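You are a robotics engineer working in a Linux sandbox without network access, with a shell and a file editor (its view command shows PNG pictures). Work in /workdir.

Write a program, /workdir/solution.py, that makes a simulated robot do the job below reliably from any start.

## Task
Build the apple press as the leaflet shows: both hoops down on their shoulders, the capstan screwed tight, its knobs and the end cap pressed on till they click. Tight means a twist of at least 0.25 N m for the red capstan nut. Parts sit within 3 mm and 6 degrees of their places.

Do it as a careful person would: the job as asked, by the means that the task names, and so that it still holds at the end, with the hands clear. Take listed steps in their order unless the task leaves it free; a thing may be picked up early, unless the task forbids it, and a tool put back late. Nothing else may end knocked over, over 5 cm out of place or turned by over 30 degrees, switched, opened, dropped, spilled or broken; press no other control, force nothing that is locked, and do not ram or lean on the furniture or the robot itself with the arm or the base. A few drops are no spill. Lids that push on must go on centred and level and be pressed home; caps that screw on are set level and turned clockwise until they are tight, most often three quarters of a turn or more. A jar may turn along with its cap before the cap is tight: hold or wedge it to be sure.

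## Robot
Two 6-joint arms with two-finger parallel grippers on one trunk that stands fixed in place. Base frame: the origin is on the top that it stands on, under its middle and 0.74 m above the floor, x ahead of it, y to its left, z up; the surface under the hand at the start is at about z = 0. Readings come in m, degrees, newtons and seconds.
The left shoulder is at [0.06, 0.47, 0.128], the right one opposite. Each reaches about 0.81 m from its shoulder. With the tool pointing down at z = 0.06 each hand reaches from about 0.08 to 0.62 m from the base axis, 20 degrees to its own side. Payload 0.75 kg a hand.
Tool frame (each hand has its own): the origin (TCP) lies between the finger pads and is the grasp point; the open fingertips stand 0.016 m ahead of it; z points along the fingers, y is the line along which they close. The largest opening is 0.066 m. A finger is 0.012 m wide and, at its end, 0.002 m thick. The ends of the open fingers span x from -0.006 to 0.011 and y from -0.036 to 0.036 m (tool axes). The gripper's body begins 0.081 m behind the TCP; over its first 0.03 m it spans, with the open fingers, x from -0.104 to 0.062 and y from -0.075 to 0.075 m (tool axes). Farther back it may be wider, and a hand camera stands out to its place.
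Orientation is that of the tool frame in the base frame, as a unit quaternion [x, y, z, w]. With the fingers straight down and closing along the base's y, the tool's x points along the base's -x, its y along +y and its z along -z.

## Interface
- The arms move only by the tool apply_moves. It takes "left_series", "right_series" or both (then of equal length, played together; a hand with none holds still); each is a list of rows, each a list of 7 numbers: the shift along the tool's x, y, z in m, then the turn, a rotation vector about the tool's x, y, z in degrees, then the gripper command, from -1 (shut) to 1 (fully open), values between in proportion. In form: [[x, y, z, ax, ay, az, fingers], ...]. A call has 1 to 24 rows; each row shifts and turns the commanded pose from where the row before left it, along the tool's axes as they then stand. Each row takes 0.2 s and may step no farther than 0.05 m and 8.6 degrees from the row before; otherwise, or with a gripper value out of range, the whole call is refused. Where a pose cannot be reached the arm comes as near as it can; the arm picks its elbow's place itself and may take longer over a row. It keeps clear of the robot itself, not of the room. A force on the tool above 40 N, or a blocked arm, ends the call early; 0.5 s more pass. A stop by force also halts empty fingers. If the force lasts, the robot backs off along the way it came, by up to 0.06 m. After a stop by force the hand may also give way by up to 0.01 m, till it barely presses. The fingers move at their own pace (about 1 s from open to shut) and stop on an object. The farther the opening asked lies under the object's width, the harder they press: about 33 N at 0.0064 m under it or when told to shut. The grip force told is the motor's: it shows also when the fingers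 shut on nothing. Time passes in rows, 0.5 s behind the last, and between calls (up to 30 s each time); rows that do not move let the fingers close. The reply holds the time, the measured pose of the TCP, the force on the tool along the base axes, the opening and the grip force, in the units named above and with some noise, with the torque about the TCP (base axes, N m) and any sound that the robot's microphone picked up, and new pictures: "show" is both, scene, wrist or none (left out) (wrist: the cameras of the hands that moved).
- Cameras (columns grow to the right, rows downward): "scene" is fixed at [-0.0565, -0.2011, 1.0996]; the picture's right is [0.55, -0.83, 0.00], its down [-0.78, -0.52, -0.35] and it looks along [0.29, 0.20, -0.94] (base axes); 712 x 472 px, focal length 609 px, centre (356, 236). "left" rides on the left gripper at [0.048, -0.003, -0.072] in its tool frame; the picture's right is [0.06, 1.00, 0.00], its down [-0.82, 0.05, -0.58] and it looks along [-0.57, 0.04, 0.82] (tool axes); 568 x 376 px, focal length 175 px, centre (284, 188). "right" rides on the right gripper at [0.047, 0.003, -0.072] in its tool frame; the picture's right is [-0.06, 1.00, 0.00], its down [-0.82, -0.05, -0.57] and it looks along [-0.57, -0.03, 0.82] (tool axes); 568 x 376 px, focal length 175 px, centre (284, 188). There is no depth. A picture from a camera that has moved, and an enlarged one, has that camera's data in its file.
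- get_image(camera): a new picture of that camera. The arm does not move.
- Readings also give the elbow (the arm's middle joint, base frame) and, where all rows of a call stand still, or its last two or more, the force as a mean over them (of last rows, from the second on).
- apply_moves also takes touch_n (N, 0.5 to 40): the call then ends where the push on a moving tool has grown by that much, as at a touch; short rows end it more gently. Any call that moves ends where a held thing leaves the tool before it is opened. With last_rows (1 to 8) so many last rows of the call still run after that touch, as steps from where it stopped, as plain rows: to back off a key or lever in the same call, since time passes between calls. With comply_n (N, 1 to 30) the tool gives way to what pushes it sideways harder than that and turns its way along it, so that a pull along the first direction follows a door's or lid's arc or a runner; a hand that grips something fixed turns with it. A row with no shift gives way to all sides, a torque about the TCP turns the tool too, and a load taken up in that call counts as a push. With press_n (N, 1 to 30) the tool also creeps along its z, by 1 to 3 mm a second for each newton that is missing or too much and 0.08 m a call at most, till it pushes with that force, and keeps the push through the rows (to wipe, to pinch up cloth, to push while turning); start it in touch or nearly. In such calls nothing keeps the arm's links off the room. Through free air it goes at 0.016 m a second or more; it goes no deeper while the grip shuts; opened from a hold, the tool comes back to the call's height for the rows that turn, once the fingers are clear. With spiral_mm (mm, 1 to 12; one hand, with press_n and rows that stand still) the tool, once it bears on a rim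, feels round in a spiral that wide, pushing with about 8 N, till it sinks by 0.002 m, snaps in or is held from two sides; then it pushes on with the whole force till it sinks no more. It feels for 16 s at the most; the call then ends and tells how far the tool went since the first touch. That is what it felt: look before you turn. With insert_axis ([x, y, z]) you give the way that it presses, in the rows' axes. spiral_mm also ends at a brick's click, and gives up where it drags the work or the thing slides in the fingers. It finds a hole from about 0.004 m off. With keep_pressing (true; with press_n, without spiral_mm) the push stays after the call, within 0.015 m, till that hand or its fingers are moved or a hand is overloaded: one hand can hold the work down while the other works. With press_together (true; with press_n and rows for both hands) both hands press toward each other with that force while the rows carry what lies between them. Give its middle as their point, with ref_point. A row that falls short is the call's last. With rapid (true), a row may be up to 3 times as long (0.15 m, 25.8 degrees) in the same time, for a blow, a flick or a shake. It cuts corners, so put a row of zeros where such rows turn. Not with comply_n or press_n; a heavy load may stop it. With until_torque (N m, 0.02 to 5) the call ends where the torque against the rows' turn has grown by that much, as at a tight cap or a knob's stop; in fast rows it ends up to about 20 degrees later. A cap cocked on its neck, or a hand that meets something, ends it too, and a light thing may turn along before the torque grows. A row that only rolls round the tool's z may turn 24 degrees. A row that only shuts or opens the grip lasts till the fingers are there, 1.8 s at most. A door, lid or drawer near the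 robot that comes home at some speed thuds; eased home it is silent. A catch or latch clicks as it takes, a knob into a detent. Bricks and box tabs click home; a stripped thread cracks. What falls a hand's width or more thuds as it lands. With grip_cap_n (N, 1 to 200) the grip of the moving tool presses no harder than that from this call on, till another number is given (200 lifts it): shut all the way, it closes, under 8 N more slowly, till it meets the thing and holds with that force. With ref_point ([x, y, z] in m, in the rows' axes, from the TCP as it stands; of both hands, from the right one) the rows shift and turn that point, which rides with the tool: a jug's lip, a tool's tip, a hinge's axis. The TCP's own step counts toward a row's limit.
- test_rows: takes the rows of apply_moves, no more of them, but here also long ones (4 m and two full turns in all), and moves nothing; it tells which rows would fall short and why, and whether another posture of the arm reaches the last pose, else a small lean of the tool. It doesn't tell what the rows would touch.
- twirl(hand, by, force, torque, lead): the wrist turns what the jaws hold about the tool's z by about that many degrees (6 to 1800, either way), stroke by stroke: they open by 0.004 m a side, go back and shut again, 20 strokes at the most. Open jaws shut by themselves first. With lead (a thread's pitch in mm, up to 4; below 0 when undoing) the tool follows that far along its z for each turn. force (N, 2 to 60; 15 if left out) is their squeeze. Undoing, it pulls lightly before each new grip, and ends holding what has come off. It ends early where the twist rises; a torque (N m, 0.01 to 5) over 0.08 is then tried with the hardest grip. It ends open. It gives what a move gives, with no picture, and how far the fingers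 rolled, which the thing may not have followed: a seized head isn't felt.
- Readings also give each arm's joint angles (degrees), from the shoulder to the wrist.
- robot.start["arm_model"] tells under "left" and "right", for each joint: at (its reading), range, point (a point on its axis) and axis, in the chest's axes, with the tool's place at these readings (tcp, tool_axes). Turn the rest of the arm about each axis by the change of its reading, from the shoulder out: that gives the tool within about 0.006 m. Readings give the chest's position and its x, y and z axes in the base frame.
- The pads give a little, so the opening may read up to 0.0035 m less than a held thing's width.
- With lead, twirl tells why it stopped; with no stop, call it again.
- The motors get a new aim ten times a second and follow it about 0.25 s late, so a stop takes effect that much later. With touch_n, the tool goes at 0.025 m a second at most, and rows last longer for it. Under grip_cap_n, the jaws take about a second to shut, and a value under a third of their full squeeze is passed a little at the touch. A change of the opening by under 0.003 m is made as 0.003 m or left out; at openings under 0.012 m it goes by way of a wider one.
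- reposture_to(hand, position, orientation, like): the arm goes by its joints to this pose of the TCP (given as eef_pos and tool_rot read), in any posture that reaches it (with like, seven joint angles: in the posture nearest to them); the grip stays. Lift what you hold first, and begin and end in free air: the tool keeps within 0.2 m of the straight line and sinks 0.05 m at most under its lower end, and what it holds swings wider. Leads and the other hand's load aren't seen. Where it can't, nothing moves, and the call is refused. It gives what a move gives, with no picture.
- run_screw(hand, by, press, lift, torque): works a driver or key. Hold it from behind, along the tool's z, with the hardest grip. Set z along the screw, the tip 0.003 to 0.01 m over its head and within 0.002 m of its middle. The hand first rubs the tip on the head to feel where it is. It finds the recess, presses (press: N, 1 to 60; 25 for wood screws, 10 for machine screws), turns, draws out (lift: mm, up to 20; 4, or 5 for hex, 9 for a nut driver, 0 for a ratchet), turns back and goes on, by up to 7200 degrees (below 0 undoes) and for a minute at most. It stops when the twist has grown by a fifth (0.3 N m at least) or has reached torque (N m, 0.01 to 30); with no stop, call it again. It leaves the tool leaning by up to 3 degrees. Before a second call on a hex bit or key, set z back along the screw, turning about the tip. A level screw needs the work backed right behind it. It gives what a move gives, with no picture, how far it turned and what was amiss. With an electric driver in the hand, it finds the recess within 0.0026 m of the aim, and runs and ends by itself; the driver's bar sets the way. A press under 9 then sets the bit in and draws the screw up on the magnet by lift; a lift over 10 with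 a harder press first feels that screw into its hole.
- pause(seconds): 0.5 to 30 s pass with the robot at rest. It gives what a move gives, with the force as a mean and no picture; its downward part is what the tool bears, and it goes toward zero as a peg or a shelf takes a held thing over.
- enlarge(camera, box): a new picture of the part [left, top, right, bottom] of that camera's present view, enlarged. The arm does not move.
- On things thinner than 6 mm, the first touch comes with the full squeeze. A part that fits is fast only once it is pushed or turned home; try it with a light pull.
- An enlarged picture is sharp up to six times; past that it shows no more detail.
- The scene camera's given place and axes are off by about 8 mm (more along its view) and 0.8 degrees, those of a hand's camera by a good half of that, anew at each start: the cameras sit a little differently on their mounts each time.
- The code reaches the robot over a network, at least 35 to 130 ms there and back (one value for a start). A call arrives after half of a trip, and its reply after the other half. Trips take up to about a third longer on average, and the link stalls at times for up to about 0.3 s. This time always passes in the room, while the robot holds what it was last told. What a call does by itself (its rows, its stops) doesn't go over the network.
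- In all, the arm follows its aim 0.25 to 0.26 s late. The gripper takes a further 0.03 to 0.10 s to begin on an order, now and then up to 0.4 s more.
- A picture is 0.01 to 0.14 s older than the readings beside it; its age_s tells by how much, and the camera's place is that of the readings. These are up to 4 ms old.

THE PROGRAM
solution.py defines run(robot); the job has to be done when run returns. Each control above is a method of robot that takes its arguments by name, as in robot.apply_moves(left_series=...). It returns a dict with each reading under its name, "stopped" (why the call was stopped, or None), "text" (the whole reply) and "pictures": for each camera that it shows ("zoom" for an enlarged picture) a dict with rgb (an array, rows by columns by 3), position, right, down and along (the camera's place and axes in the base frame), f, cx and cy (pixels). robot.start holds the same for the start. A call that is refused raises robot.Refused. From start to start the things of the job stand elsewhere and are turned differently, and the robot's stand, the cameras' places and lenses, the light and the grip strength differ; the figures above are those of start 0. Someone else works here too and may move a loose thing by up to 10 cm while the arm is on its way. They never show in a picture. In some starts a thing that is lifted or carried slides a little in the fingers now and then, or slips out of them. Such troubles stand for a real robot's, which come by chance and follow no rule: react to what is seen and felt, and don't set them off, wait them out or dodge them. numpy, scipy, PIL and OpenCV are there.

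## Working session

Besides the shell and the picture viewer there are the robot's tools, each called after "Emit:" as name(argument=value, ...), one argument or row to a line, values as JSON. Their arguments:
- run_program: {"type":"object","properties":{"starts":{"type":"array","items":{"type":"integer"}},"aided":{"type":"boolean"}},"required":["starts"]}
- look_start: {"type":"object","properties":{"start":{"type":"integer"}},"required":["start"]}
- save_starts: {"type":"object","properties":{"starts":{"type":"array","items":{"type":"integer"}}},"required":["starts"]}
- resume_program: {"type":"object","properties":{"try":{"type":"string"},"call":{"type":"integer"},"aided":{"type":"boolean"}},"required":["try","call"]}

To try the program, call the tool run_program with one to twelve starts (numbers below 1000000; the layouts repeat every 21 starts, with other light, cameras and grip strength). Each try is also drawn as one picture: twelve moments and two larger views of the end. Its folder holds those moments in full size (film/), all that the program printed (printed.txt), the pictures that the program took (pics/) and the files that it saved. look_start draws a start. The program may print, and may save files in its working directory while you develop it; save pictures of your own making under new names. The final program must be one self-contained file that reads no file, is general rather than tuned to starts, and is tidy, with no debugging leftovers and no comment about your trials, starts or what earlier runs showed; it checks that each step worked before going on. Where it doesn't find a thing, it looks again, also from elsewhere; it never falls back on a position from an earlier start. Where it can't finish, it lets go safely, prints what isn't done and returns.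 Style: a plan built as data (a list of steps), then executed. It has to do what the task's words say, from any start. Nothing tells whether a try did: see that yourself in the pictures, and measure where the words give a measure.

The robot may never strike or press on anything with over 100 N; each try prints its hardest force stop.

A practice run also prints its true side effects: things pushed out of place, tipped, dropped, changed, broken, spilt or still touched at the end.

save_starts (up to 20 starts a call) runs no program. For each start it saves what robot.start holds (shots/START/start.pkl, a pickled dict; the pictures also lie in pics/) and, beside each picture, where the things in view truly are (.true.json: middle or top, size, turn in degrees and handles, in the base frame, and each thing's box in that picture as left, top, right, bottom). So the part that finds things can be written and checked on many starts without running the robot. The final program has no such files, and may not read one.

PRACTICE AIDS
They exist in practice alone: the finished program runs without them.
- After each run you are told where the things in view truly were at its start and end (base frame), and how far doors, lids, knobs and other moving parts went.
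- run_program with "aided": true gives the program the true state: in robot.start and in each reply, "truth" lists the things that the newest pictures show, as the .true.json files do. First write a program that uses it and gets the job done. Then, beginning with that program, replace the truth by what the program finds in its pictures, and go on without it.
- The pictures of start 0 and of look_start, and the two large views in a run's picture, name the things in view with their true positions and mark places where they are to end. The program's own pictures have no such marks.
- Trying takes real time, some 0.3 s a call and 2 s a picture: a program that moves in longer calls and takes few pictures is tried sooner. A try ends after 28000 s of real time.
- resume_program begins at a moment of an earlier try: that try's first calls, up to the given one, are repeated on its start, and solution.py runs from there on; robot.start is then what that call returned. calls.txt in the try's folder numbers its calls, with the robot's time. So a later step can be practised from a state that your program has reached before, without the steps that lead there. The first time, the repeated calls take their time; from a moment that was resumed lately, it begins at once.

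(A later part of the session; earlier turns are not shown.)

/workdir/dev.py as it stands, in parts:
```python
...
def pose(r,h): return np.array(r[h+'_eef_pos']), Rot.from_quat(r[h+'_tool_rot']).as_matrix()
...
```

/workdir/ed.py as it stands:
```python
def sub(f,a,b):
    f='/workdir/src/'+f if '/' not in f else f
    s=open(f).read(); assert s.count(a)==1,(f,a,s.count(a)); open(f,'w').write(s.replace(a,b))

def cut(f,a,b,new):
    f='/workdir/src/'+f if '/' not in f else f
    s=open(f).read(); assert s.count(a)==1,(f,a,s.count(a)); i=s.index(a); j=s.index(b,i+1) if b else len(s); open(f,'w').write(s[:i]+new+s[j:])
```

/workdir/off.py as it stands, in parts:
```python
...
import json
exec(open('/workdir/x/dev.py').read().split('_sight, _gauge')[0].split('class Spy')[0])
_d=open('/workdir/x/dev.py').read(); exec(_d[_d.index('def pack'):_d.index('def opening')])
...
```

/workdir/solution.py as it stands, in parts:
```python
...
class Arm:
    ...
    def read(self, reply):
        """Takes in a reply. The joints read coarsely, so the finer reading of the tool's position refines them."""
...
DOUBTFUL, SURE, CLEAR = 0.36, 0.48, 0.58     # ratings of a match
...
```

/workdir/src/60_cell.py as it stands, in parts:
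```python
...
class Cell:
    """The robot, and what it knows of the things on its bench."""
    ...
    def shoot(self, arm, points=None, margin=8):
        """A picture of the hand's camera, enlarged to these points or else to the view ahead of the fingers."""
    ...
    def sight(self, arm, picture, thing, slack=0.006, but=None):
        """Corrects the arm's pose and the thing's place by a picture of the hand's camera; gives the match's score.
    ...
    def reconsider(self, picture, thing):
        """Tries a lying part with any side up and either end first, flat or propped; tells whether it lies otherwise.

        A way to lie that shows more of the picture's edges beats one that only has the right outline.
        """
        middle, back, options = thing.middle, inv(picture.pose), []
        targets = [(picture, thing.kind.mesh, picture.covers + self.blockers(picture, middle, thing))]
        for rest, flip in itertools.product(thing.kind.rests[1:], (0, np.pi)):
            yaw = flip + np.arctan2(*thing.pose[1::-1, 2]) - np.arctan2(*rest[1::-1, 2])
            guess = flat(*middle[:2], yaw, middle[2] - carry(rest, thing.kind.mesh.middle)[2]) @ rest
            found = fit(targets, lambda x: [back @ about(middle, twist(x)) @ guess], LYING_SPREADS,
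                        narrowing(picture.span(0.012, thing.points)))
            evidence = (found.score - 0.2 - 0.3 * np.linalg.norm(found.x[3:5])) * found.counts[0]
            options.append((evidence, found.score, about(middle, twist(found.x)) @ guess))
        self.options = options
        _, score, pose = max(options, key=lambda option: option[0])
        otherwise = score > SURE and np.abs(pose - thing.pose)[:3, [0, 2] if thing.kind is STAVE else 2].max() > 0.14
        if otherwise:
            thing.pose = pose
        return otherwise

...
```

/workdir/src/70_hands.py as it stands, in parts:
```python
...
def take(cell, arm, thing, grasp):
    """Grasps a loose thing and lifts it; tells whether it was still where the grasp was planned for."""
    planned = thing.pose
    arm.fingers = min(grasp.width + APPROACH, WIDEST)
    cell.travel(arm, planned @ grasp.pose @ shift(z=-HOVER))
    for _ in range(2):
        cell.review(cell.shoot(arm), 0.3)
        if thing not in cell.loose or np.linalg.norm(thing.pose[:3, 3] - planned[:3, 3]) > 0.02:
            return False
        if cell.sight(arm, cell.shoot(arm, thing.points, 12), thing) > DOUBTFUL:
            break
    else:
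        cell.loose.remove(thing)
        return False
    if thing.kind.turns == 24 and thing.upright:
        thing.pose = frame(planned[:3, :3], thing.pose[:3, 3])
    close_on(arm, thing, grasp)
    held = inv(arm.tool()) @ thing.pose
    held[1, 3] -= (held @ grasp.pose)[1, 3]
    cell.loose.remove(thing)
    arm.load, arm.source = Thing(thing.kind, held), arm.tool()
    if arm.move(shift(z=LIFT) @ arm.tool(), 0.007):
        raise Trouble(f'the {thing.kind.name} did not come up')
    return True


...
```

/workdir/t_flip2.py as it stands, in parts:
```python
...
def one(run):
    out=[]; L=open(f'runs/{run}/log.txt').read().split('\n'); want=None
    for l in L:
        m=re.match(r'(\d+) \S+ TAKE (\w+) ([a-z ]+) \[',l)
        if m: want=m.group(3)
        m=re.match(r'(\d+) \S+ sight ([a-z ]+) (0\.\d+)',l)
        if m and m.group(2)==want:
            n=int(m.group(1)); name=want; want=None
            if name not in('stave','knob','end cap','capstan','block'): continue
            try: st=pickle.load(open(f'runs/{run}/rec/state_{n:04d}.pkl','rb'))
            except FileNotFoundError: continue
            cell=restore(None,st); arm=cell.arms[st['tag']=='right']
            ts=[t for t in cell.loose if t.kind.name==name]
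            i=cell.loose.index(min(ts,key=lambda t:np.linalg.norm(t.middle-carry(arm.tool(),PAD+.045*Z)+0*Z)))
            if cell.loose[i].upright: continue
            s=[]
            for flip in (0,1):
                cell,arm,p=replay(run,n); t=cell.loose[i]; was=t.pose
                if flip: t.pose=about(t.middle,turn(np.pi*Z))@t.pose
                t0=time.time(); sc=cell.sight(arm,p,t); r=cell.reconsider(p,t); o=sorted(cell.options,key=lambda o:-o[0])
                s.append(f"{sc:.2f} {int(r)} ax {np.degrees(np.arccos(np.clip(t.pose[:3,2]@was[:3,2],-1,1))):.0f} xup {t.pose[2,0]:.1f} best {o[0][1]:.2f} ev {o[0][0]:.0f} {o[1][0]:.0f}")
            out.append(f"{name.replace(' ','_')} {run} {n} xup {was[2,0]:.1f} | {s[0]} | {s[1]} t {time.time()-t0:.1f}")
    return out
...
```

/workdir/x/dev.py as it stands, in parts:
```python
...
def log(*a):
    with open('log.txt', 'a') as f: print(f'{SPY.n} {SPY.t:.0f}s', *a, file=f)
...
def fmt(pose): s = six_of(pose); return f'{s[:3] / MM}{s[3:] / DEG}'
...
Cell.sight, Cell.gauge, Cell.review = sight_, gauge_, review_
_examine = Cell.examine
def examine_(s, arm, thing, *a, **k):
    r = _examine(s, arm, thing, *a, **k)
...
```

```bash
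cd /workdir && python3 - <<'EOF'
from ed import *
sub('src/70_hands.py','''        if cell.sight(arm, cell.shoot(arm, thing.points, 12), thing) > DOUBTFUL:
            break
''','''        picture = cell.shoot(arm, thing.points, 12)
        if not thing.upright and cell.reconsider(picture, thing):
            return False
        if cell.sight(arm, picture, thing) > DOUBTFUL:
            break
''')
sub('src/70_hands.py','tells whether it was still where the grasp was planned for','tells whether it lay as the grasp was planned for')
sub('t_flip2.py','sc=cell.sight(arm,p,t); r=cell.reconsider(p,t);','r=cell.reconsider(p,t); sc=cell.sight(arm,p,t);')
sub('x/dev.py',"_examine = Cell.examine\n","""_reconsider = Cell.reconsider
def reconsider_(s, pic, thing):
    r = _reconsider(s, pic, thing); log(f'reconsider {thing.kind.name} {r} {fmt(thing.pose)} xup {thing.pose[2, 0]:.1f}'); return r
Cell.reconsider = reconsider_
_examine = Cell.examine
""")
EOF
timeout 570 python3 t_flip2.py 033 035 036 040 053 054 055 > /tmp/flip2.txt; wc -l /tmp/flip2.txt; echo changed when planned as recorded:; awk '$8!=0' /tmp/flip2.txt; echo not put right when flipped:; awk '$20!=1 || $22>10 || $19<0.55' /tmp/flip2.txt
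python3 - <<'EOF'
from ed import *
sub('src/60_cell.py',"        self.options = options\n","")
EOF
python3 build.py && python3 lint.py; cp solution.py old/final_057.py; python3 build.py x/dev.py
```

```text
153 /tmp/flip2.txt
changed when planned as recorded:
knob 033_start8 733 xup -1.0 | 0.00 1 ax 173 xup -1.0 best 0.67 ev 153 31 | 0.66 0 ax 174 xup -1.0 best 0.67 ev 153 32 t 0.1
stave 040_start38 380 xup -1.0 | 0.45 1 ax 10 xup 1.0 best 0.62 ev 149 92 | 0.38 1 ax 11 xup 1.0 best 0.57 ev 126 97 t 0.3
not put right when flipped:
knob 033_start0 728 xup -1.0 | 0.69 0 ax 0 xup -1.0 best 0.69 ev 151 64 | 0.40 1 ax 0 xup -1.0 best 0.69 ev 151 63 t 0.2
knob 033_start0 762 xup -1.0 | 0.78 0 ax 0 xup -1.0 best 0.78 ev 186 28 | 0.00 1 ax 0 xup -1.0 best 0.78 ev 187 29 t 0.2
stave 033_start1 351 xup 0.0 | 0.72 0 ax 0 xup 0.0 best 0.73 ev 189 40 | 0.00 1 ax 1 xup -0.0 best 0.73 ev 190 44 t 0.3
knob 033_start1 776 xup -1.0 | 0.70 0 ax 0 xup -1.0 best 0.72 ev 161 13 | 0.00 1 ax 1 xup -1.0 best 0.70 ev 163 23 t 0.2
knob 033_start1 818 xup -1.0 | 0.68 0 ax 0 xup -1.0 best 0.68 ev 159 42 | 0.00 1 ax 0 xup -1.0 best 0.68 ev 159 43 t 0.2
stave 033_start11 419 xup 1.0 | 0.75 0 ax 0 xup 1.0 best 0.75 ev 261 165 | 0.43 1 ax 0 xup 1.0 best 0.75 ev 260 164 t 0.3
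knob 033_start11 858 xup -1.0 | 0.69 0 ax 0 xup -1.0 best 0.70 ev 159 20 | 0.00 1 ax 2 xup -1.0 best 0.70 ev 159 20 t 0.2
knob 033_start11 889 xup -1.0 | 0.69 0 ax 0 xup -1.0 best 0.69 ev 164 19 | 0.00 1 ax 0 xup -1.0 best 0.69 ev 164 18 t 0.2
knob 033_start11 919 xup -1.0 | 0.70 0 ax 0 xup -1.0 best 0.70 ev 161 20 | 0.00 1 ax 2 xup -1.0 best 0.72 ev 160 20 t 0.2
knob 033_start11 949 xup -1.0 | 0.69 0 ax 0 xup -1.0 best 0.72 ev 165 18 | 0.00 1 ax 2 xup -1.0 best 0.73 ev 161 19 t 0.2
knob 033_start11 980 xup -1.0 | 0.69 0 ax 0 xup -1.0 best 0.69 ev 162 19 | 0.00 1 ax 0 xup -1.0 best 0.69 ev 163 20 t 0.2
knob 033_start11 1011 xup -1.0 | 0.69 0 ax 0 xup -1.0 best 0.69 ev 161 21 | 0.00 1 ax 0 xup -1.0 best 0.69 ev 161 20 t 0.2
knob 033_start11 1041 xup -1.0 | 0.70 0 ax 0 xup -1.0 best 0.70 ev 163 19 | 0.00 1 ax 0 xup -1.0 best 0.70 ev 164 19 t 0.2
knob 033_start12 651 xup -1.0 | 0.72 0 ax 0 xup -1.0 best 0.73 ev 167 58 | 0.39 1 ax 1 xup -1.0 best 0.74 ev 175 58 t 0.2
knob 033_start12 685 xup 1.0 | 0.68 0 ax 0 xup 1.0 best 0.68 ev 155 16 | 0.00 1 ax 1 xup -1.0 best 0.68 ev 153 16 t 0.2
stave 033_start13 391 xup 1.0 | 0.72 0 ax 0 xup 1.0 best 0.72 ev 246 167 | 0.38 1 ax 1 xup 1.0 best 0.72 ev 244 167 t 0.3
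knob 033_start13 790 xup -1.0 | 0.70 0 ax 0 xup -1.0 best 0.70 ev 159 54 | 0.37 1 ax 1 xup -1.0 best 0.70 ev 162 53 t 0.2
knob 033_start14 647 xup 1.0 | 0.67 0 ax 0 xup 1.0 best 0.70 ev 153 14 | 0.00 1 ax 2 xup -1.0 best 0.69 ev 153 13 t 0.2
knob 033_start14 687 xup 1.0 | 0.69 0 ax 0 xup 1.0 best 0.68 ev 154 -51 | 0.00 1 ax 2 xup -1.0 best 0.68 ev 154 -59 t 0.2
knob 033_start15 643 xup -1.0 | 0.69 0 ax 0 xup -1.0 best 0.69 ev 147 20 | 0.00 1 ax 1 xup -1.0 best 0.71 ev 165 19 t 0.2
knob 033_start15 674 xup -1.0 | 0.70 0 ax 0 xup -1.0 best 0.72 ev 164 21 | 0.00 1 ax 0 xup -1.0 best 0.72 ev 164 21 t 0.2
knob 033_start15 704 xup -1.0 | 0.69 0 ax 0 xup -1.0 best 0.71 ev 161 16 | 0.00 1 ax 2 xup -1.0 best 0.71 ev 163 18 t 0.2
knob 033_start15 735 xup -1.0 | 0.69 0 ax 0 xup -1.0 best 0.69 ev 161 17 | 0.00 1 ax 1 xup -1.0 best 0.69 ev 160 17 t 0.2
knob 033_start15 765 xup -1.0 | 0.69 0 ax 0 xup -1.0 best 0.71 ev 164 17 | 0.00 1 ax 1 xup -1.0 best 0.71 ev 164 17 t 0.2
knob 033_start15 796 xup -1.0 | 0.70 0 ax 0 xup -1.0 best 0.71 ev 165 17 | 0.00 1 ax 1 xup -1.0 best 0.71 ev 165 21 t 0.2
knob 033_start15 827 xup -1.0 | 0.70 0 ax 0 xup -1.0 best 0.71 ev 164 25 | 0.00 1 ax 2 xup -1.0 best 0.71 ev 164 16 t 0.2
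knob 033_start3 873 xup -1.0 | 0.68 0 ax 0 xup -1.0 best 0.69 ev 156 26 | 0.00 1 ax 1 xup -1.0 best 0.71 ev 159 25 t 0.2
knob 033_start3 914 xup 1.0 | 0.66 0 ax 0 xup 1.0 best 0.69 ev 147 27 | 0.00 1 ax 0 xup -1.0 best 0.66 ev 144 30 t 0.2
stave 033_start5 403 xup 1.0 | 0.66 0 ax 0 xup 1.0 best 0.70 ev 234 165 | 0.39 1 ax 2 xup 1.0 best 0.70 ev 232 163 t 0.3
knob 033_start8 693 xup -1.0 | 0.68 0 ax 0 xup -1.0 best 0.68 ev 151 34 | 0.00 1 ax 0 xup -1.0 best 0.68 ev 153 33 t 0.2
knob 033_start8 733 xup -1.0 | 0.00 1 ax 173 xup -1.0 best 0.67 ev 153 31 | 0.66 0 ax 174 xup -1.0 best 0.67 ev 153 32 t 0.1
knob 033_start8 760 xup 1.0 | 0.62 0 ax 0 xup 1.0 best 0.68 ev 147 14 | 0.00 1 ax 2 xup -1.0 best 0.68 ev 147 17 t 0.2
knob 033_start9 689 xup -1.0 | 0.65 0 ax 0 xup -1.0 best 0.67 ev 147 18 | 0.00 1 ax 2 xup -1.0 best 0.67 ev 146 17 t 0.2
knob 033_start9 732 xup -0.5 | 0.64 0 ax 0 xup -0.5 best 0.64 ev 172 3 | 0.00 1 ax 1 xup -1.0 best 0.64 ev 172 8 t 0.3
knob 033_start9 752 xup -1.0 | 0.63 0 ax 0 xup -1.0 best 0.63 ev 137 9 | 0.00 1 ax 0 xup -1.0 best 0.63 ev 137 9 t 0.2
capstan 035_start5 641 xup 0.0 | 0.46 0 ax 0 xup 0.0 best 0.46 ev 114 114 | 0.38 0 ax 180 xup 0.0 best 0.46 ev 113 97 t 0.3
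knob 035_start5 779 xup -1.0 | 0.68 0 ax 0 xup -1.0 best 0.69 ev 155 18 | 0.00 1 ax 1 xup -1.0 best 0.69 ev 155 18 t 0.2
knob 035_start5 817 xup 1.0 | 0.65 0 ax 0 xup 1.0 best 0.65 ev 138 4 | 0.00 1 ax 2 xup -1.0 best 0.65 ev 138 7 t 0.2
knob 036_start16 782 xup 1.0 | 0.65 0 ax 0 xup 1.0 best 0.65 ev 146 2 | 0.00 1 ax 2 xup -1.0 best 0.65 ev 145 4 t 0.2
knob 036_start16 823 xup 1.0 | 0.71 0 ax 0 xup 1.0 best 0.72 ev 168 16 | 0.00 1 ax 2 xup -1.0 best 0.72 ev 166 16 t 0.2
knob 036_start17 700 xup 1.0 | 0.65 0 ax 0 xup 1.0 best 0.66 ev 143 8 | 0.00 1 ax 1 xup -1.0 best 0.66 ev 142 6 t 0.3
knob 036_start17 739 xup -1.0 | 0.72 0 ax 0 xup -1.0 best 0.72 ev 169 33 | 0.00 1 ax 1 xup -1.0 best 0.72 ev 169 33 t 0.2
knob 036_start18 707 xup -1.0 | 0.66 0 ax 0 xup -1.0 best 0.66 ev 148 16 | 0.00 1 ax 0 xup -1.0 best 0.66 ev 145 16 t 0.2
knob 036_start18 744 xup -1.0 | 0.65 0 ax 0 xup -1.0 best 0.71 ev 193 49 | 0.00 1 ax 2 xup -1.0 best 0.72 ev 193 49 t 0.2
knob 036_start19 776 xup 1.0 | 0.65 0 ax 0 xup 1.0 best 0.65 ev 147 7 | 0.00 1 ax 1 xup -1.0 best 0.65 ev 146 8 t 0.2
knob 036_start20 806 xup -1.0 | 0.72 0 ax 0 xup -1.0 best 0.72 ev 166 63 | 0.39 1 ax 1 xup -1.0 best 0.72 ev 164 61 t 0.2
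knob 036_start20 846 xup -1.0 | 0.68 0 ax 0 xup -1.0 best 0.68 ev 151 58 | 0.38 1 ax 1 xup -1.0 best 0.66 ev 143 58 t 0.2
knob 036_start23 637 xup -1.0 | 0.66 0 ax 0 xup -1.0 best 0.66 ev 149 16 | 0.00 1 ax 0 xup -1.0 best 0.66 ev 149 17 t 0.2
knob 036_start23 676 xup 1.0 | 0.61 0 ax 0 xup 1.0 best 0.60 ev 125 -0 | 0.00 1 ax 2 xup -1.0 best 0.62 ev 127 -1 t 0.2
knob 036_start25 773 xup -1.0 | 0.68 0 ax 0 xup -1.0 best 0.69 ev 158 56 | 0.38 1 ax 1 xup -1.0 best 0.69 ev 159 58 t 0.2
knob 036_start25 810 xup 1.0 | 0.63 0 ax 0 xup 1.0 best 0.66 ev 142 14 | 0.00 1 ax 1 xup -1.0 best 0.65 ev 138 13 t 0.2
knob 036_start27 734 xup -1.0 | 0.69 0 ax 0 xup -1.0 best 0.69 ev 156 17 | 0.00 1 ax 2 xup -1.0 best 0.69 ev 156 17 t 0.2
knob 036_start27 777 xup 1.0 | 0.65 0 ax 0 xup 1.0 best 0.64 ev 142 6 | 0.00 1 ax 2 xup -1.0 best 0.64 ev 141 6 t 0.3
stave 036_start32 351 xup 1.0 | 0.76 0 ax 0 xup 1.0 best 0.76 ev 265 170 | 0.46 1 ax 0 xup 1.0 best 0.76 ev 266 169 t 0.3
knob 036_start32 765 xup -1.0 | 0.69 0 ax 0 xup -1.0 best 0.70 ev 159 59 | 0.39 1 ax 3 xup -1.0 best 0.65 ev 134 59 t 0.2
knob 036_start32 799 xup 0.3 | 0.76 0 ax 0 xup 0.3 best 0.78 ev 207 32 | 0.00 1 ax 1 xup -1.0 best 0.78 ev 206 32 t 0.2
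knob 036_start32 817 xup -1.0 | 0.69 0 ax 0 xup -1.0 best 0.70 ev 156 -6 | 0.00 1 ax 1 xup -1.0 best 0.71 ev 157 8 t 0.2
knob 036_start34 786 xup -1.0 | 0.69 0 ax 0 xup -1.0 best 0.68 ev 153 53 | 0.37 1 ax 0 xup -1.0 best 0.68 ev 156 54 t 0.2
knob 036_start36 888 xup -1.0 | 0.68 0 ax 0 xup -1.0 best 0.69 ev 153 48 | 0.00 1 ax 1 xup -1.0 best 0.70 ev 149 47 t 0.2
knob 036_start36 923 xup 1.0 | 0.65 0 ax 0 xup 1.0 best 0.64 ev 138 7 | 0.00 1 ax 2 xup -1.0 best 0.64 ev 138 11 t 0.2
knob 040_start21 731 xup -1.0 | 0.69 0 ax 0 xup -1.0 best 0.70 ev 153 57 | 0.38 1 ax 0 xup -1.0 best 0.71 ev 152 54 t 0.2
knob 040_start21 763 xup -1.0 | 0.73 0 ax 0 xup -1.0 best 0.74 ev 173 33 | 0.00 1 ax 1 xup -1.0 best 0.74 ev 173 36 t 0.2
stave 040_start22 312 xup 0.0 | 0.74 0 ax 0 xup 0.0 best 0.75 ev 192 37 | 0.00 1 ax 1 xup -0.0 best 0.75 ev 190 37 t 0.3
stave 040_start22 343 xup 0.0 | 0.75 0 ax 0 xup 0.0 best 0.76 ev 194 35 | 0.00 1 ax 1 xup -0.0 best 0.76 ev 192 38 t 0.3
knob 040_start22 710 xup -1.0 | 0.66 0 ax 0 xup -1.0 best 0.68 ev 150 23 | 0.00 1 ax 1 xup -1.0 best 0.69 ev 151 26 t 0.2
knob 040_start22 747 xup -1.0 | 0.74 0 ax 0 xup -1.0 best 0.74 ev 176 34 | 0.00 1 ax 1 xup -1.0 best 0.74 ev 177 37 t 0.2
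knob 040_start24 843 xup -1.0 | 0.70 0 ax 0 xup -1.0 best 0.70 ev 160 27 | 0.00 1 ax 1 xup -1.0 best 0.71 ev 159 21 t 0.2
knob 040_start24 879 xup 1.0 | 0.66 0 ax 0 xup 1.0 best 0.69 ev 148 21 | 0.00 1 ax 2 xup -1.0 best 0.69 ev 148 21 t 0.2
stave 040_start26 354 xup 0.0 | 0.68 0 ax 0 xup 0.0 best 0.68 ev 183 18 | 0.00 1 ax 0 xup 0.0 best 0.69 ev 185 17 t 0.3
knob 040_start26 722 xup -1.0 | 0.72 0 ax 0 xup -1.0 best 0.74 ev 162 25 | 0.00 1 ax 2 xup -1.0 best 0.74 ev 162 26 t 0.2
knob 040_start26 764 xup 1.0 | 0.68 0 ax 0 xup 1.0 best 0.69 ev 147 17 | 0.00 1 ax 1 xup -1.0 best 0.69 ev 147 14 t 0.2
knob 040_start28 709 xup -1.0 | 0.75 0 ax 0 xup -1.0 best 0.76 ev 177 52 | 0.00 1 ax 0 xup -1.0 best 0.75 ev 177 51 t 0.2
knob 040_start28 750 xup 1.0 | 0.66 0 ax 0 xup 1.0 best 0.68 ev 153 15 | 0.00 1 ax 0 xup -1.0 best 0.68 ev 153 17 t 0.3
knob 040_start29 719 xup -1.0 | 0.69 0 ax 0 xup -1.0 best 0.70 ev 161 26 | 0.00 1 ax 1 xup -1.0 best 0.70 ev 164 28 t 0.2
knob 040_start29 756 xup 1.0 | 0.67 0 ax 0 xup 1.0 best 0.67 ev 148 -49 | 0.00 1 ax 2 xup -1.0 best 0.67 ev 147 -57 t 0.2
stave 040_start30 346 xup 1.0 | 0.72 0 ax 0 xup 1.0 best 0.74 ev 253 165 | 0.45 1 ax 1 xup 1.0 best 0.74 ev 255 161 t 0.3
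knob 040_start30 736 xup -1.0 | 0.69 0 ax 0 xup -1.0 best 0.69 ev 154 25 | 0.00 1 ax 1 xup -1.0 best 0.69 ev 157 25 t 0.2
knob 040_start30 770 xup -0.5 | 0.73 0 ax 0 xup -0.5 best 0.74 ev 198 21 | 0.00 1 ax 1 xup -1.0 best 0.74 ev 197 21 t 0.3
knob 040_start30 792 xup -1.0 | 0.71 0 ax 0 xup -1.0 best 0.72 ev 164 10 | 0.00 1 ax 2 xup -1.0 best 0.72 ev 163 9 t 0.2
knob 040_start31 758 xup -1.0 | 0.66 0 ax 0 xup -1.0 best 0.69 ev 156 28 | 0.00 1 ax 1 xup -1.0 best 0.69 ev 156 29 t 0.2
knob 040_start31 791 xup -1.0 | 0.79 0 ax 0 xup -1.0 best 0.80 ev 196 19 | 0.00 1 ax 1 xup -1.0 best 0.80 ev 196 19 t 0.2
knob 040_start33 683 xup -1.0 | 0.69 0 ax 0 xup -1.0 best 0.69 ev 154 67 | 0.41 0 ax 174 xup -1.0 best 0.41 ev 65 34 t 0.2
knob 040_start33 725 xup 1.0 | 0.66 0 ax 0 xup 1.0 best 0.67 ev 153 30 | 0.00 1 ax 1 xup -1.0 best 0.67 ev 152 26 t 0.3
knob 040_start35 659 xup 1.0 | 0.66 0 ax 0 xup 1.0 best 0.66 ev 152 8 | 0.00 1 ax 2 xup -1.0 best 0.66 ev 152 9 t 0.2
knob 040_start35 696 xup 1.0 | 0.68 0 ax 0 xup 1.0 best 0.68 ev 161 13 | 0.00 1 ax 1 xup -1.0 best 0.68 ev 161 3 t 0.2
stave 040_start38 354 xup -1.0 | 0.00 0 ax 0 xup -1.0 best 0.35 ev 52 44 | 0.00 0 ax 167 xup -1.0 best 0.35 ev 52 44 t 0.3
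stave 040_start38 380 xup -1.0 | 0.45 1 ax 10 xup 1.0 best 0.62 ev 149 92 | 0.38 1 ax 11 xup 1.0 best 0.57 ev 126 97 t 0.3
stave 040_start38 400 xup 1.0 | 0.71 0 ax 0 xup 1.0 best 0.70 ev 237 167 | 0.44 1 ax 1 xup 1.0 best 0.70 ev 235 166 t 0.3
knob 040_start38 758 xup 1.0 | 0.65 0 ax 0 xup 1.0 best 0.67 ev 149 8 | 0.00 1 ax 1 xup -1.0 best 0.67 ev 148 8 t 0.2
knob 040_start38 801 xup -1.0 | 0.77 0 ax 0 xup -1.0 best 0.77 ev 187 32 | 0.00 1 ax 1 xup -1.0 best 0.77 ev 187 36 t 0.2
knob 053_start50 684 xup -1.0 | 0.67 0 ax 0 xup -1.0 best 0.68 ev 151 25 | 0.00 1 ax 1 xup -1.0 best 0.68 ev 151 26 t 0.2
knob 053_start50 722 xup 1.0 | 0.65 0 ax 0 xup 1.0 best 0.65 ev 142 11 | 0.00 1 ax 2 xup -1.0 best 0.65 ev 142 11 t 0.2
knob 053_start51 741 xup -1.0 | 0.65 0 ax 0 xup -1.0 best 0.65 ev 142 15 | 0.00 1 ax 0 xup -1.0 best 0.65 ev 142 16 t 0.2
knob 053_start51 782 xup -0.5 | 0.67 0 ax 0 xup -0.5 best 0.68 ev 175 19 | 0.00 1 ax 1 xup -1.0 best 0.68 ev 175 8 t 0.3
knob 053_start51 804 xup -1.0 | 0.68 0 ax 0 xup -1.0 best 0.69 ev 155 20 | 0.00 1 ax 0 xup -1.0 best 0.69 ev 155 17 t 0.2
knob 053_start52 787 xup -1.0 | 0.63 0 ax 0 xup -1.0 best 0.64 ev 143 13 | 0.00 1 ax 1 xup -1.0 best 0.64 ev 144 15 t 0.2
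knob 053_start52 823 xup -1.0 | 0.73 0 ax 0 xup -1.0 best 0.73 ev 175 16 | 0.00 1 ax 0 xup -1.0 best 0.73 ev 176 16 t 0.2
knob 053_start53 910 xup -1.0 | 0.68 0 ax 0 xup -1.0 best 0.68 ev 151 62 | 0.39 1 ax 0 xup -1.0 best 0.67 ev 151 59 t 0.2
knob 053_start53 942 xup 0.3 | 0.70 0 ax 0 xup 0.3 best 0.70 ev 196 35 | 0.00 1 ax 0 xup -1.0 best 0.71 ev 196 29 t 0.3
knob 053_start53 961 xup -1.0 | 0.68 0 ax 0 xup -1.0 best 0.68 ev 154 18 | 0.00 1 ax 0 xup -1.0 best 0.68 ev 153 18 t 0.2
knob 053_start54 678 xup -1.0 | 0.69 0 ax 0 xup -1.0 best 0.70 ev 159 59 | 0.39 0 ax 174 xup -1.0 best 0.39 ev 59 50 t 0.2
knob 053_start54 715 xup 1.0 | 0.71 0 ax 0 xup 1.0 best 0.73 ev 171 26 | 0.00 1 ax 1 xup -1.0 best 0.73 ev 170 24 t 0.2
knob 053_start55 764 xup -1.0 | 0.68 0 ax 0 xup -1.0 best 0.50 ev 81 52 | 0.37 1 ax 2 xup -1.0 best 0.68 ev 153 50 t 0.2
knob 053_start56 715 xup 1.0 | 0.69 0 ax 0 xup 1.0 best 0.69 ev 155 18 | 0.00 1 ax 2 xup -1.0 best 0.69 ev 154 17 t 0.2
knob 053_start56 749 xup -1.0 | 0.63 0 ax 0 xup -1.0 best 0.68 ev 178 39 | 0.00 1 ax 2 xup -1.0 best 0.68 ev 178 39 t 0.2
knob 053_start57 701 xup -1.0 | 0.68 0 ax 0 xup -1.0 best 0.66 ev 142 51 | 0.36 1 ax 1 xup -1.0 best 0.67 ev 152 52 t 0.2
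knob 053_start57 735 xup 1.0 | 0.63 0 ax 0 xup 1.0 best 0.61 ev 128 10 | 0.00 1 ax 2 xup -1.0 best 0.61 ev 129 10 t 0.2
knob 053_start59 665 xup 1.0 | 0.67 0 ax 0 xup 1.0 best 0.70 ev 156 14 | 0.00 1 ax 2 xup -1.0 best 0.70 ev 156 13 t 0.2
knob 053_start59 716 xup -1.0 | 0.74 0 ax 0 xup -1.0 best 0.74 ev 174 31 | 0.00 1 ax 1 xup -1.0 best 0.74 ev 175 30 t 0.2
knob 053_start60 748 xup -1.0 | 0.67 0 ax 0 xup -1.0 best 0.68 ev 150 21 | 0.00 1 ax 0 xup -1.0 best 0.68 ev 150 20 t 0.2
knob 053_start60 786 xup -1.0 | 0.60 0 ax 0 xup -1.0 best 0.64 ev 159 42 | 0.00 1 ax 2 xup -1.0 best 0.64 ev 159 41 t 0.2
knob 053_start61 907 xup 1.0 | 0.59 0 ax 0 xup 1.0 best 0.59 ev 127 -15 | 0.00 1 ax 2 xup -1.0 best 0.59 ev 125 -33 t 0.2
stave 053_start62 377 xup 1.0 | 0.74 0 ax 0 xup 1.0 best 0.74 ev 246 174 | 0.00 1 ax 0 xup 1.0 best 0.74 ev 245 174 t 0.3
stave 053_start62 410 xup 1.0 | 0.65 0 ax 0 xup 1.0 best 0.65 ev 201 148 | 0.36 1 ax 1 xup 1.0 best 0.66 ev 202 147 t 0.3
stave 053_start62 443 xup 1.0 | 0.75 0 ax 0 xup 1.0 best 0.76 ev 259 169 | 0.00 1 ax 0 xup 1.0 best 0.76 ev 257 170 t 0.3
stave 053_start62 477 xup 1.0 | 0.62 0 ax 0 xup 1.0 best 0.63 ev 192 144 | 0.00 1 ax 1 xup 1.0 best 0.62 ev 187 146 t 0.3
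stave 053_start62 510 xup 1.0 | 0.76 0 ax 0 xup 1.0 best 0.77 ev 262 134 | 0.39 1 ax 1 xup 1.0 best 0.77 ev 260 135 t 0.3
stave 053_start62 560 xup 1.0 | 0.72 0 ax 0 xup 1.0 best 0.69 ev 191 159 | 0.00 1 ax 1 xup 1.0 best 0.68 ev 190 159 t 0.3
stave 053_start62 594 xup 1.0 | 0.76 0 ax 0 xup 1.0 best 0.76 ev 200 158 | 0.00 1 ax 0 xup 1.0 best 0.76 ev 200 158 t 0.3
stave 054_start62 638 xup 1.0 | 0.70 0 ax 0 xup 1.0 best 0.73 ev 188 156 | 0.00 1 ax 1 xup 1.0 best 0.73 ev 184 155 t 0.3
stave 054_start62 673 xup 1.0 | 0.70 0 ax 0 xup 1.0 best 0.66 ev 195 156 | 0.00 1 ax 2 xup 1.0 best 0.66 ev 194 156 t 0.3
stave 054_start62 695 xup 1.0 | 0.67 0 ax 0 xup 1.0 best 0.68 ev 225 154 | 0.00 1 ax 1 xup 1.0 best 0.68 ev 224 153 t 0.3
stave 054_start62 733 xup 1.0 | 0.71 0 ax 0 xup 1.0 best 0.72 ev 239 136 | 0.00 1 ax 0 xup 1.0 best 0.72 ev 236 136 t 0.3
stave 054_start62 770 xup 1.0 | 0.66 0 ax 0 xup 1.0 best 0.66 ev 215 145 | 0.38 1 ax 0 xup 1.0 best 0.66 ev 213 144 t 0.3
stave 054_start62 807 xup 1.0 | 0.65 0 ax 0 xup 1.0 best 0.66 ev 208 114 | 0.00 1 ax 0 xup 1.0 best 0.66 ev 206 113 t 0.3
knob 055_start62 789 xup -1.0 | 0.68 0 ax 0 xup -1.0 best 0.70 ev 163 52 | 0.36 1 ax 2 xup -1.0 best 0.72 ev 162 52 t 0.2
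knob 055_start62 826 xup -1.0 | 0.70 0 ax 0 xup -1.0 best 0.70 ev 165 54 | 0.38 1 ax 1 xup -1.0 best 0.71 ev 163 52 t 0.2
knob 055_start63 707 xup -1.0 | 0.68 0 ax 0 xup -1.0 best 0.70 ev 152 57 | 0.39 1 ax 0 xup -1.0 best 0.70 ev 160 60 t 0.2
knob 055_start63 739 xup -1.0 | 0.74 0 ax 0 xup -1.0 best 0.74 ev 178 40 | 0.00 1 ax 1 xup -1.0 best 0.74 ev 179 41 t 0.2
stave 055_start64 318 xup 0.0 | 0.77 0 ax 0 xup 0.0 best 0.78 ev 198 35 | 0.00 1 ax 1 xup -0.0 best 0.78 ev 196 40 t 0.3
knob 055_start64 733 xup -1.0 | 0.66 0 ax 0 xup -1.0 best 0.67 ev 143 21 | 0.00 1 ax 1 xup -1.0 best 0.67 ev 143 23 t 0.2
knob 055_start64 772 xup -1.0 | 0.72 0 ax 0 xup -1.0 best 0.72 ev 162 30 | 0.00 1 ax 0 xup -1.0 best 0.72 ev 161 30 t 0.2
knob 055_start65 741 xup -1.0 | 0.67 0 ax 0 xup -1.0 best 0.67 ev 148 26 | 0.00 1 ax 1 xup -1.0 best 0.67 ev 148 26 t 0.2
knob 055_start65 783 xup -1.0 | 0.71 0 ax 0 xup -1.0 best 0.71 ev 166 34 | 0.00 1 ax 0 xup -1.0 best 0.71 ev 165 30 t 0.2
knob 055_start66 837 xup -1.0 | 0.70 0 ax 0 xup -1.0 best 0.73 ev 166 29 | 0.00 1 ax 2 xup -1.0 best 0.73 ev 165 27 t 0.2
knob 055_start66 879 xup 1.0 | 0.67 0 ax 0 xup 1.0 best 0.68 ev 154 19 | 0.00 1 ax 1 xup -1.0 best 0.68 ev 154 19 t 0.2
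knob 055_start67 785 xup -1.0 | 0.68 0 ax 0 xup -1.0 best 0.69 ev 154 52 | 0.37 1 ax 0 xup -1.0 best 0.69 ev 156 52 t 0.2
knob 055_start67 816 xup 1.0 | 0.63 0 ax 0 xup 1.0 best 0.63 ev 138 8 | 0.00 1 ax 1 xup -1.0 best 0.63 ev 138 5 t 0.2
knob 055_start68 654 xup -1.0 | 0.69 0 ax 0 xup -1.0 best 0.69 ev 162 19 | 0.00 1 ax 0 xup -1.0 best 0.69 ev 162 18 t 0.2
knob 055_start68 694 xup 1.0 | 0.61 0 ax 0 xup 1.0 best 0.62 ev 130 5 | 0.00 1 ax 1 xup -1.0 best 0.62 ev 129 5 t 0.2
knob 055_start69 665 xup -1.0 | 0.69 0 ax 0 xup -1.0 best 0.70 ev 161 18 | 0.00 1 ax 0 xup -1.0 best 0.70 ev 160 18 t 0.2
knob 055_start69 701 xup 0.3 | 0.74 0 ax 0 xup 0.3 best 0.73 ev 197 23 | 0.00 1 ax 0 xup -1.0 best 0.73 ev 198 29 t 0.3
knob 055_start69 720 xup -1.0 | 0.63 0 ax 0 xup -1.0 best 0.65 ev 141 4 | 0.00 1 ax 1 xup -1.0 best 0.65 ev 141 3 t 0.2
knob 055_start70 689 xup -1.0 | 0.67 0 ax 0 xup -1.0 best 0.68 ev 145 22 | 0.00 1 ax 3 xup -1.0 best 0.68 ev 146 23 t 0.2
knob 055_start70 725 xup 1.0 | 0.61 0 ax 0 xup 1.0 best 0.63 ev 135 9 | 0.00 1 ax 1 xup -1.0 best 0.63 ev 134 8 t 0.2
knob 055_start71 799 xup -1.0 | 0.66 0 ax 0 xup -1.0 best 0.67 ev 144 34 | 0.00 1 ax 1 xup -1.0 best 0.68 ev 149 34 t 0.2
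knob 055_start71 836 xup 1.0 | 0.66 0 ax 0 xup 1.0 best 0.67 ev 151 9 | 0.00 1 ax 2 xup -1.0 best 0.67 ev 151 11 t 0.2
capstan 055_start72 545 xup 0.0 | 0.56 0 ax 0 xup 0.0 best 0.57 ev 154 145 | 0.00 1 ax 1 xup 0.0 best 0.57 ev 158 143 t 0.3
knob 055_start72 683 xup 1.0 | 0.63 0 ax 0 xup 1.0 best 0.64 ev 146 10 | 0.00 1 ax 1 xup -1.0 best 0.66 ev 147 13 t 0.3
knob 055_start72 718 xup -0.5 | 0.67 0 ax 0 xup -0.5 best 0.68 ev 189 15 | 0.00 1 ax 1 xup -1.0 best 0.68 ev 189 21 t 0.3
knob 055_start72 738 xup -1.0 | 0.67 0 ax 0 xup -1.0 best 0.68 ev 150 14 | 0.00 1 ax 0 xup -1.0 best 0.68 ev 150 14 t 0.2
knob 055_start73 810 xup -1.0 | 0.70 0 ax 0 xup -1.0 best 0.71 ev 165 29 | 0.00 1 ax 0 xup -1.0 best 0.71 ev 165 28 t 0.2
knob 055_start73 845 xup -1.0 | 0.78 0 ax 0 xup -1.0 best 0.78 ev 193 23 | 0.00 1 ax 1 xup -1.0 best 0.78 ev 193 20 t 0.2
2294 lines; longest [129, 129, 129, 129, 130, 130, 130, 130] 0
Traceback (most recent call last):
  File "<stdin>", line 11, in <module>
  File "/workdir/ed.py", line 3, in sub
    s=open(f).read(); assert s.count(a)==1,(f,a,s.count(a)); open(f,'w').write(s.replace(a,b))
      ~~~~^^^
FileNotFoundError: [Errno 2] No such file or directory: '/workdir/src/t_flip2.py'
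```

```bash
cd /workdir && python3 - <<'EOF'
from ed import *
s=open('t_flip2.py').read()
a=s.index("                t0=time.time()"); b=s.index("            out.append")
s=s[:a]+'''                r=cell.reconsider(p,t); sc=cell.sight(arm,p,t)
                s.append(f"{sc:.2f} {int(r)} ax {np.degrees(np.arccos(np.clip(t.pose[:3,2]@was[:3,2],-1,1))):.0f}")
'''+s[b:].replace(' t {time.time()-t0:.1f}','')
open('t_flip2.py','w').write(s)
s=open('x/dev.py').read()
s=s.replace("_examine = Cell.examine\n","""_reconsider = Cell.reconsider
def reconsider_(s, pic, thing):
    r = _reconsider(s, pic, thing); log(f'reconsider {thing.kind.name} {r} {fmt(thing.pose)} xup {thing.pose[2, 0]:.1f}'); return r
Cell.reconsider = reconsider_
_examine = Cell.examine
""")
open('x/dev.py','w').write(s)
EOF
grep -c reconsider src/70_hands.py src/60_cell.py x/dev.py
timeout 570 python3 t_flip2.py 033 035 036 040 053 054 055 > /tmp/flip2.txt; wc -l /tmp/flip2.txt; echo changed when planned as recorded:; awk '$8!=0' /tmp/flip2.txt | head; echo not put right when flipped:; awk '$13!=1 || $15>10 || $12<0.55' /tmp/flip2.txt | head -12
python3 build.py && python3 lint.py; cp solution.py old/final_057.py; python3 build.py x/dev.py
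```

```text
src/70_hands.py:1
src/60_cell.py:1
x/dev.py:4
153 /tmp/flip2.txt
changed when planned as recorded:
knob 033_start8 733 xup -1.0 | 0.67 1 ax 173 | 0.66 0 ax 174
stave 040_start38 380 xup -1.0 | 0.62 1 ax 10 | 0.62 1 ax 10
not put right when flipped:
knob 033_start8 733 xup -1.0 | 0.67 1 ax 173 | 0.66 0 ax 174
capstan 035_start5 641 xup 0.0 | 0.46 0 ax 0 | 0.38 0 ax 180
stave 040_start38 354 xup -1.0 | 0.00 0 ax 0 | 0.00 0 ax 167
2294 lines; longest [129, 129, 129, 129, 130, 130, 130, 130] 0
```

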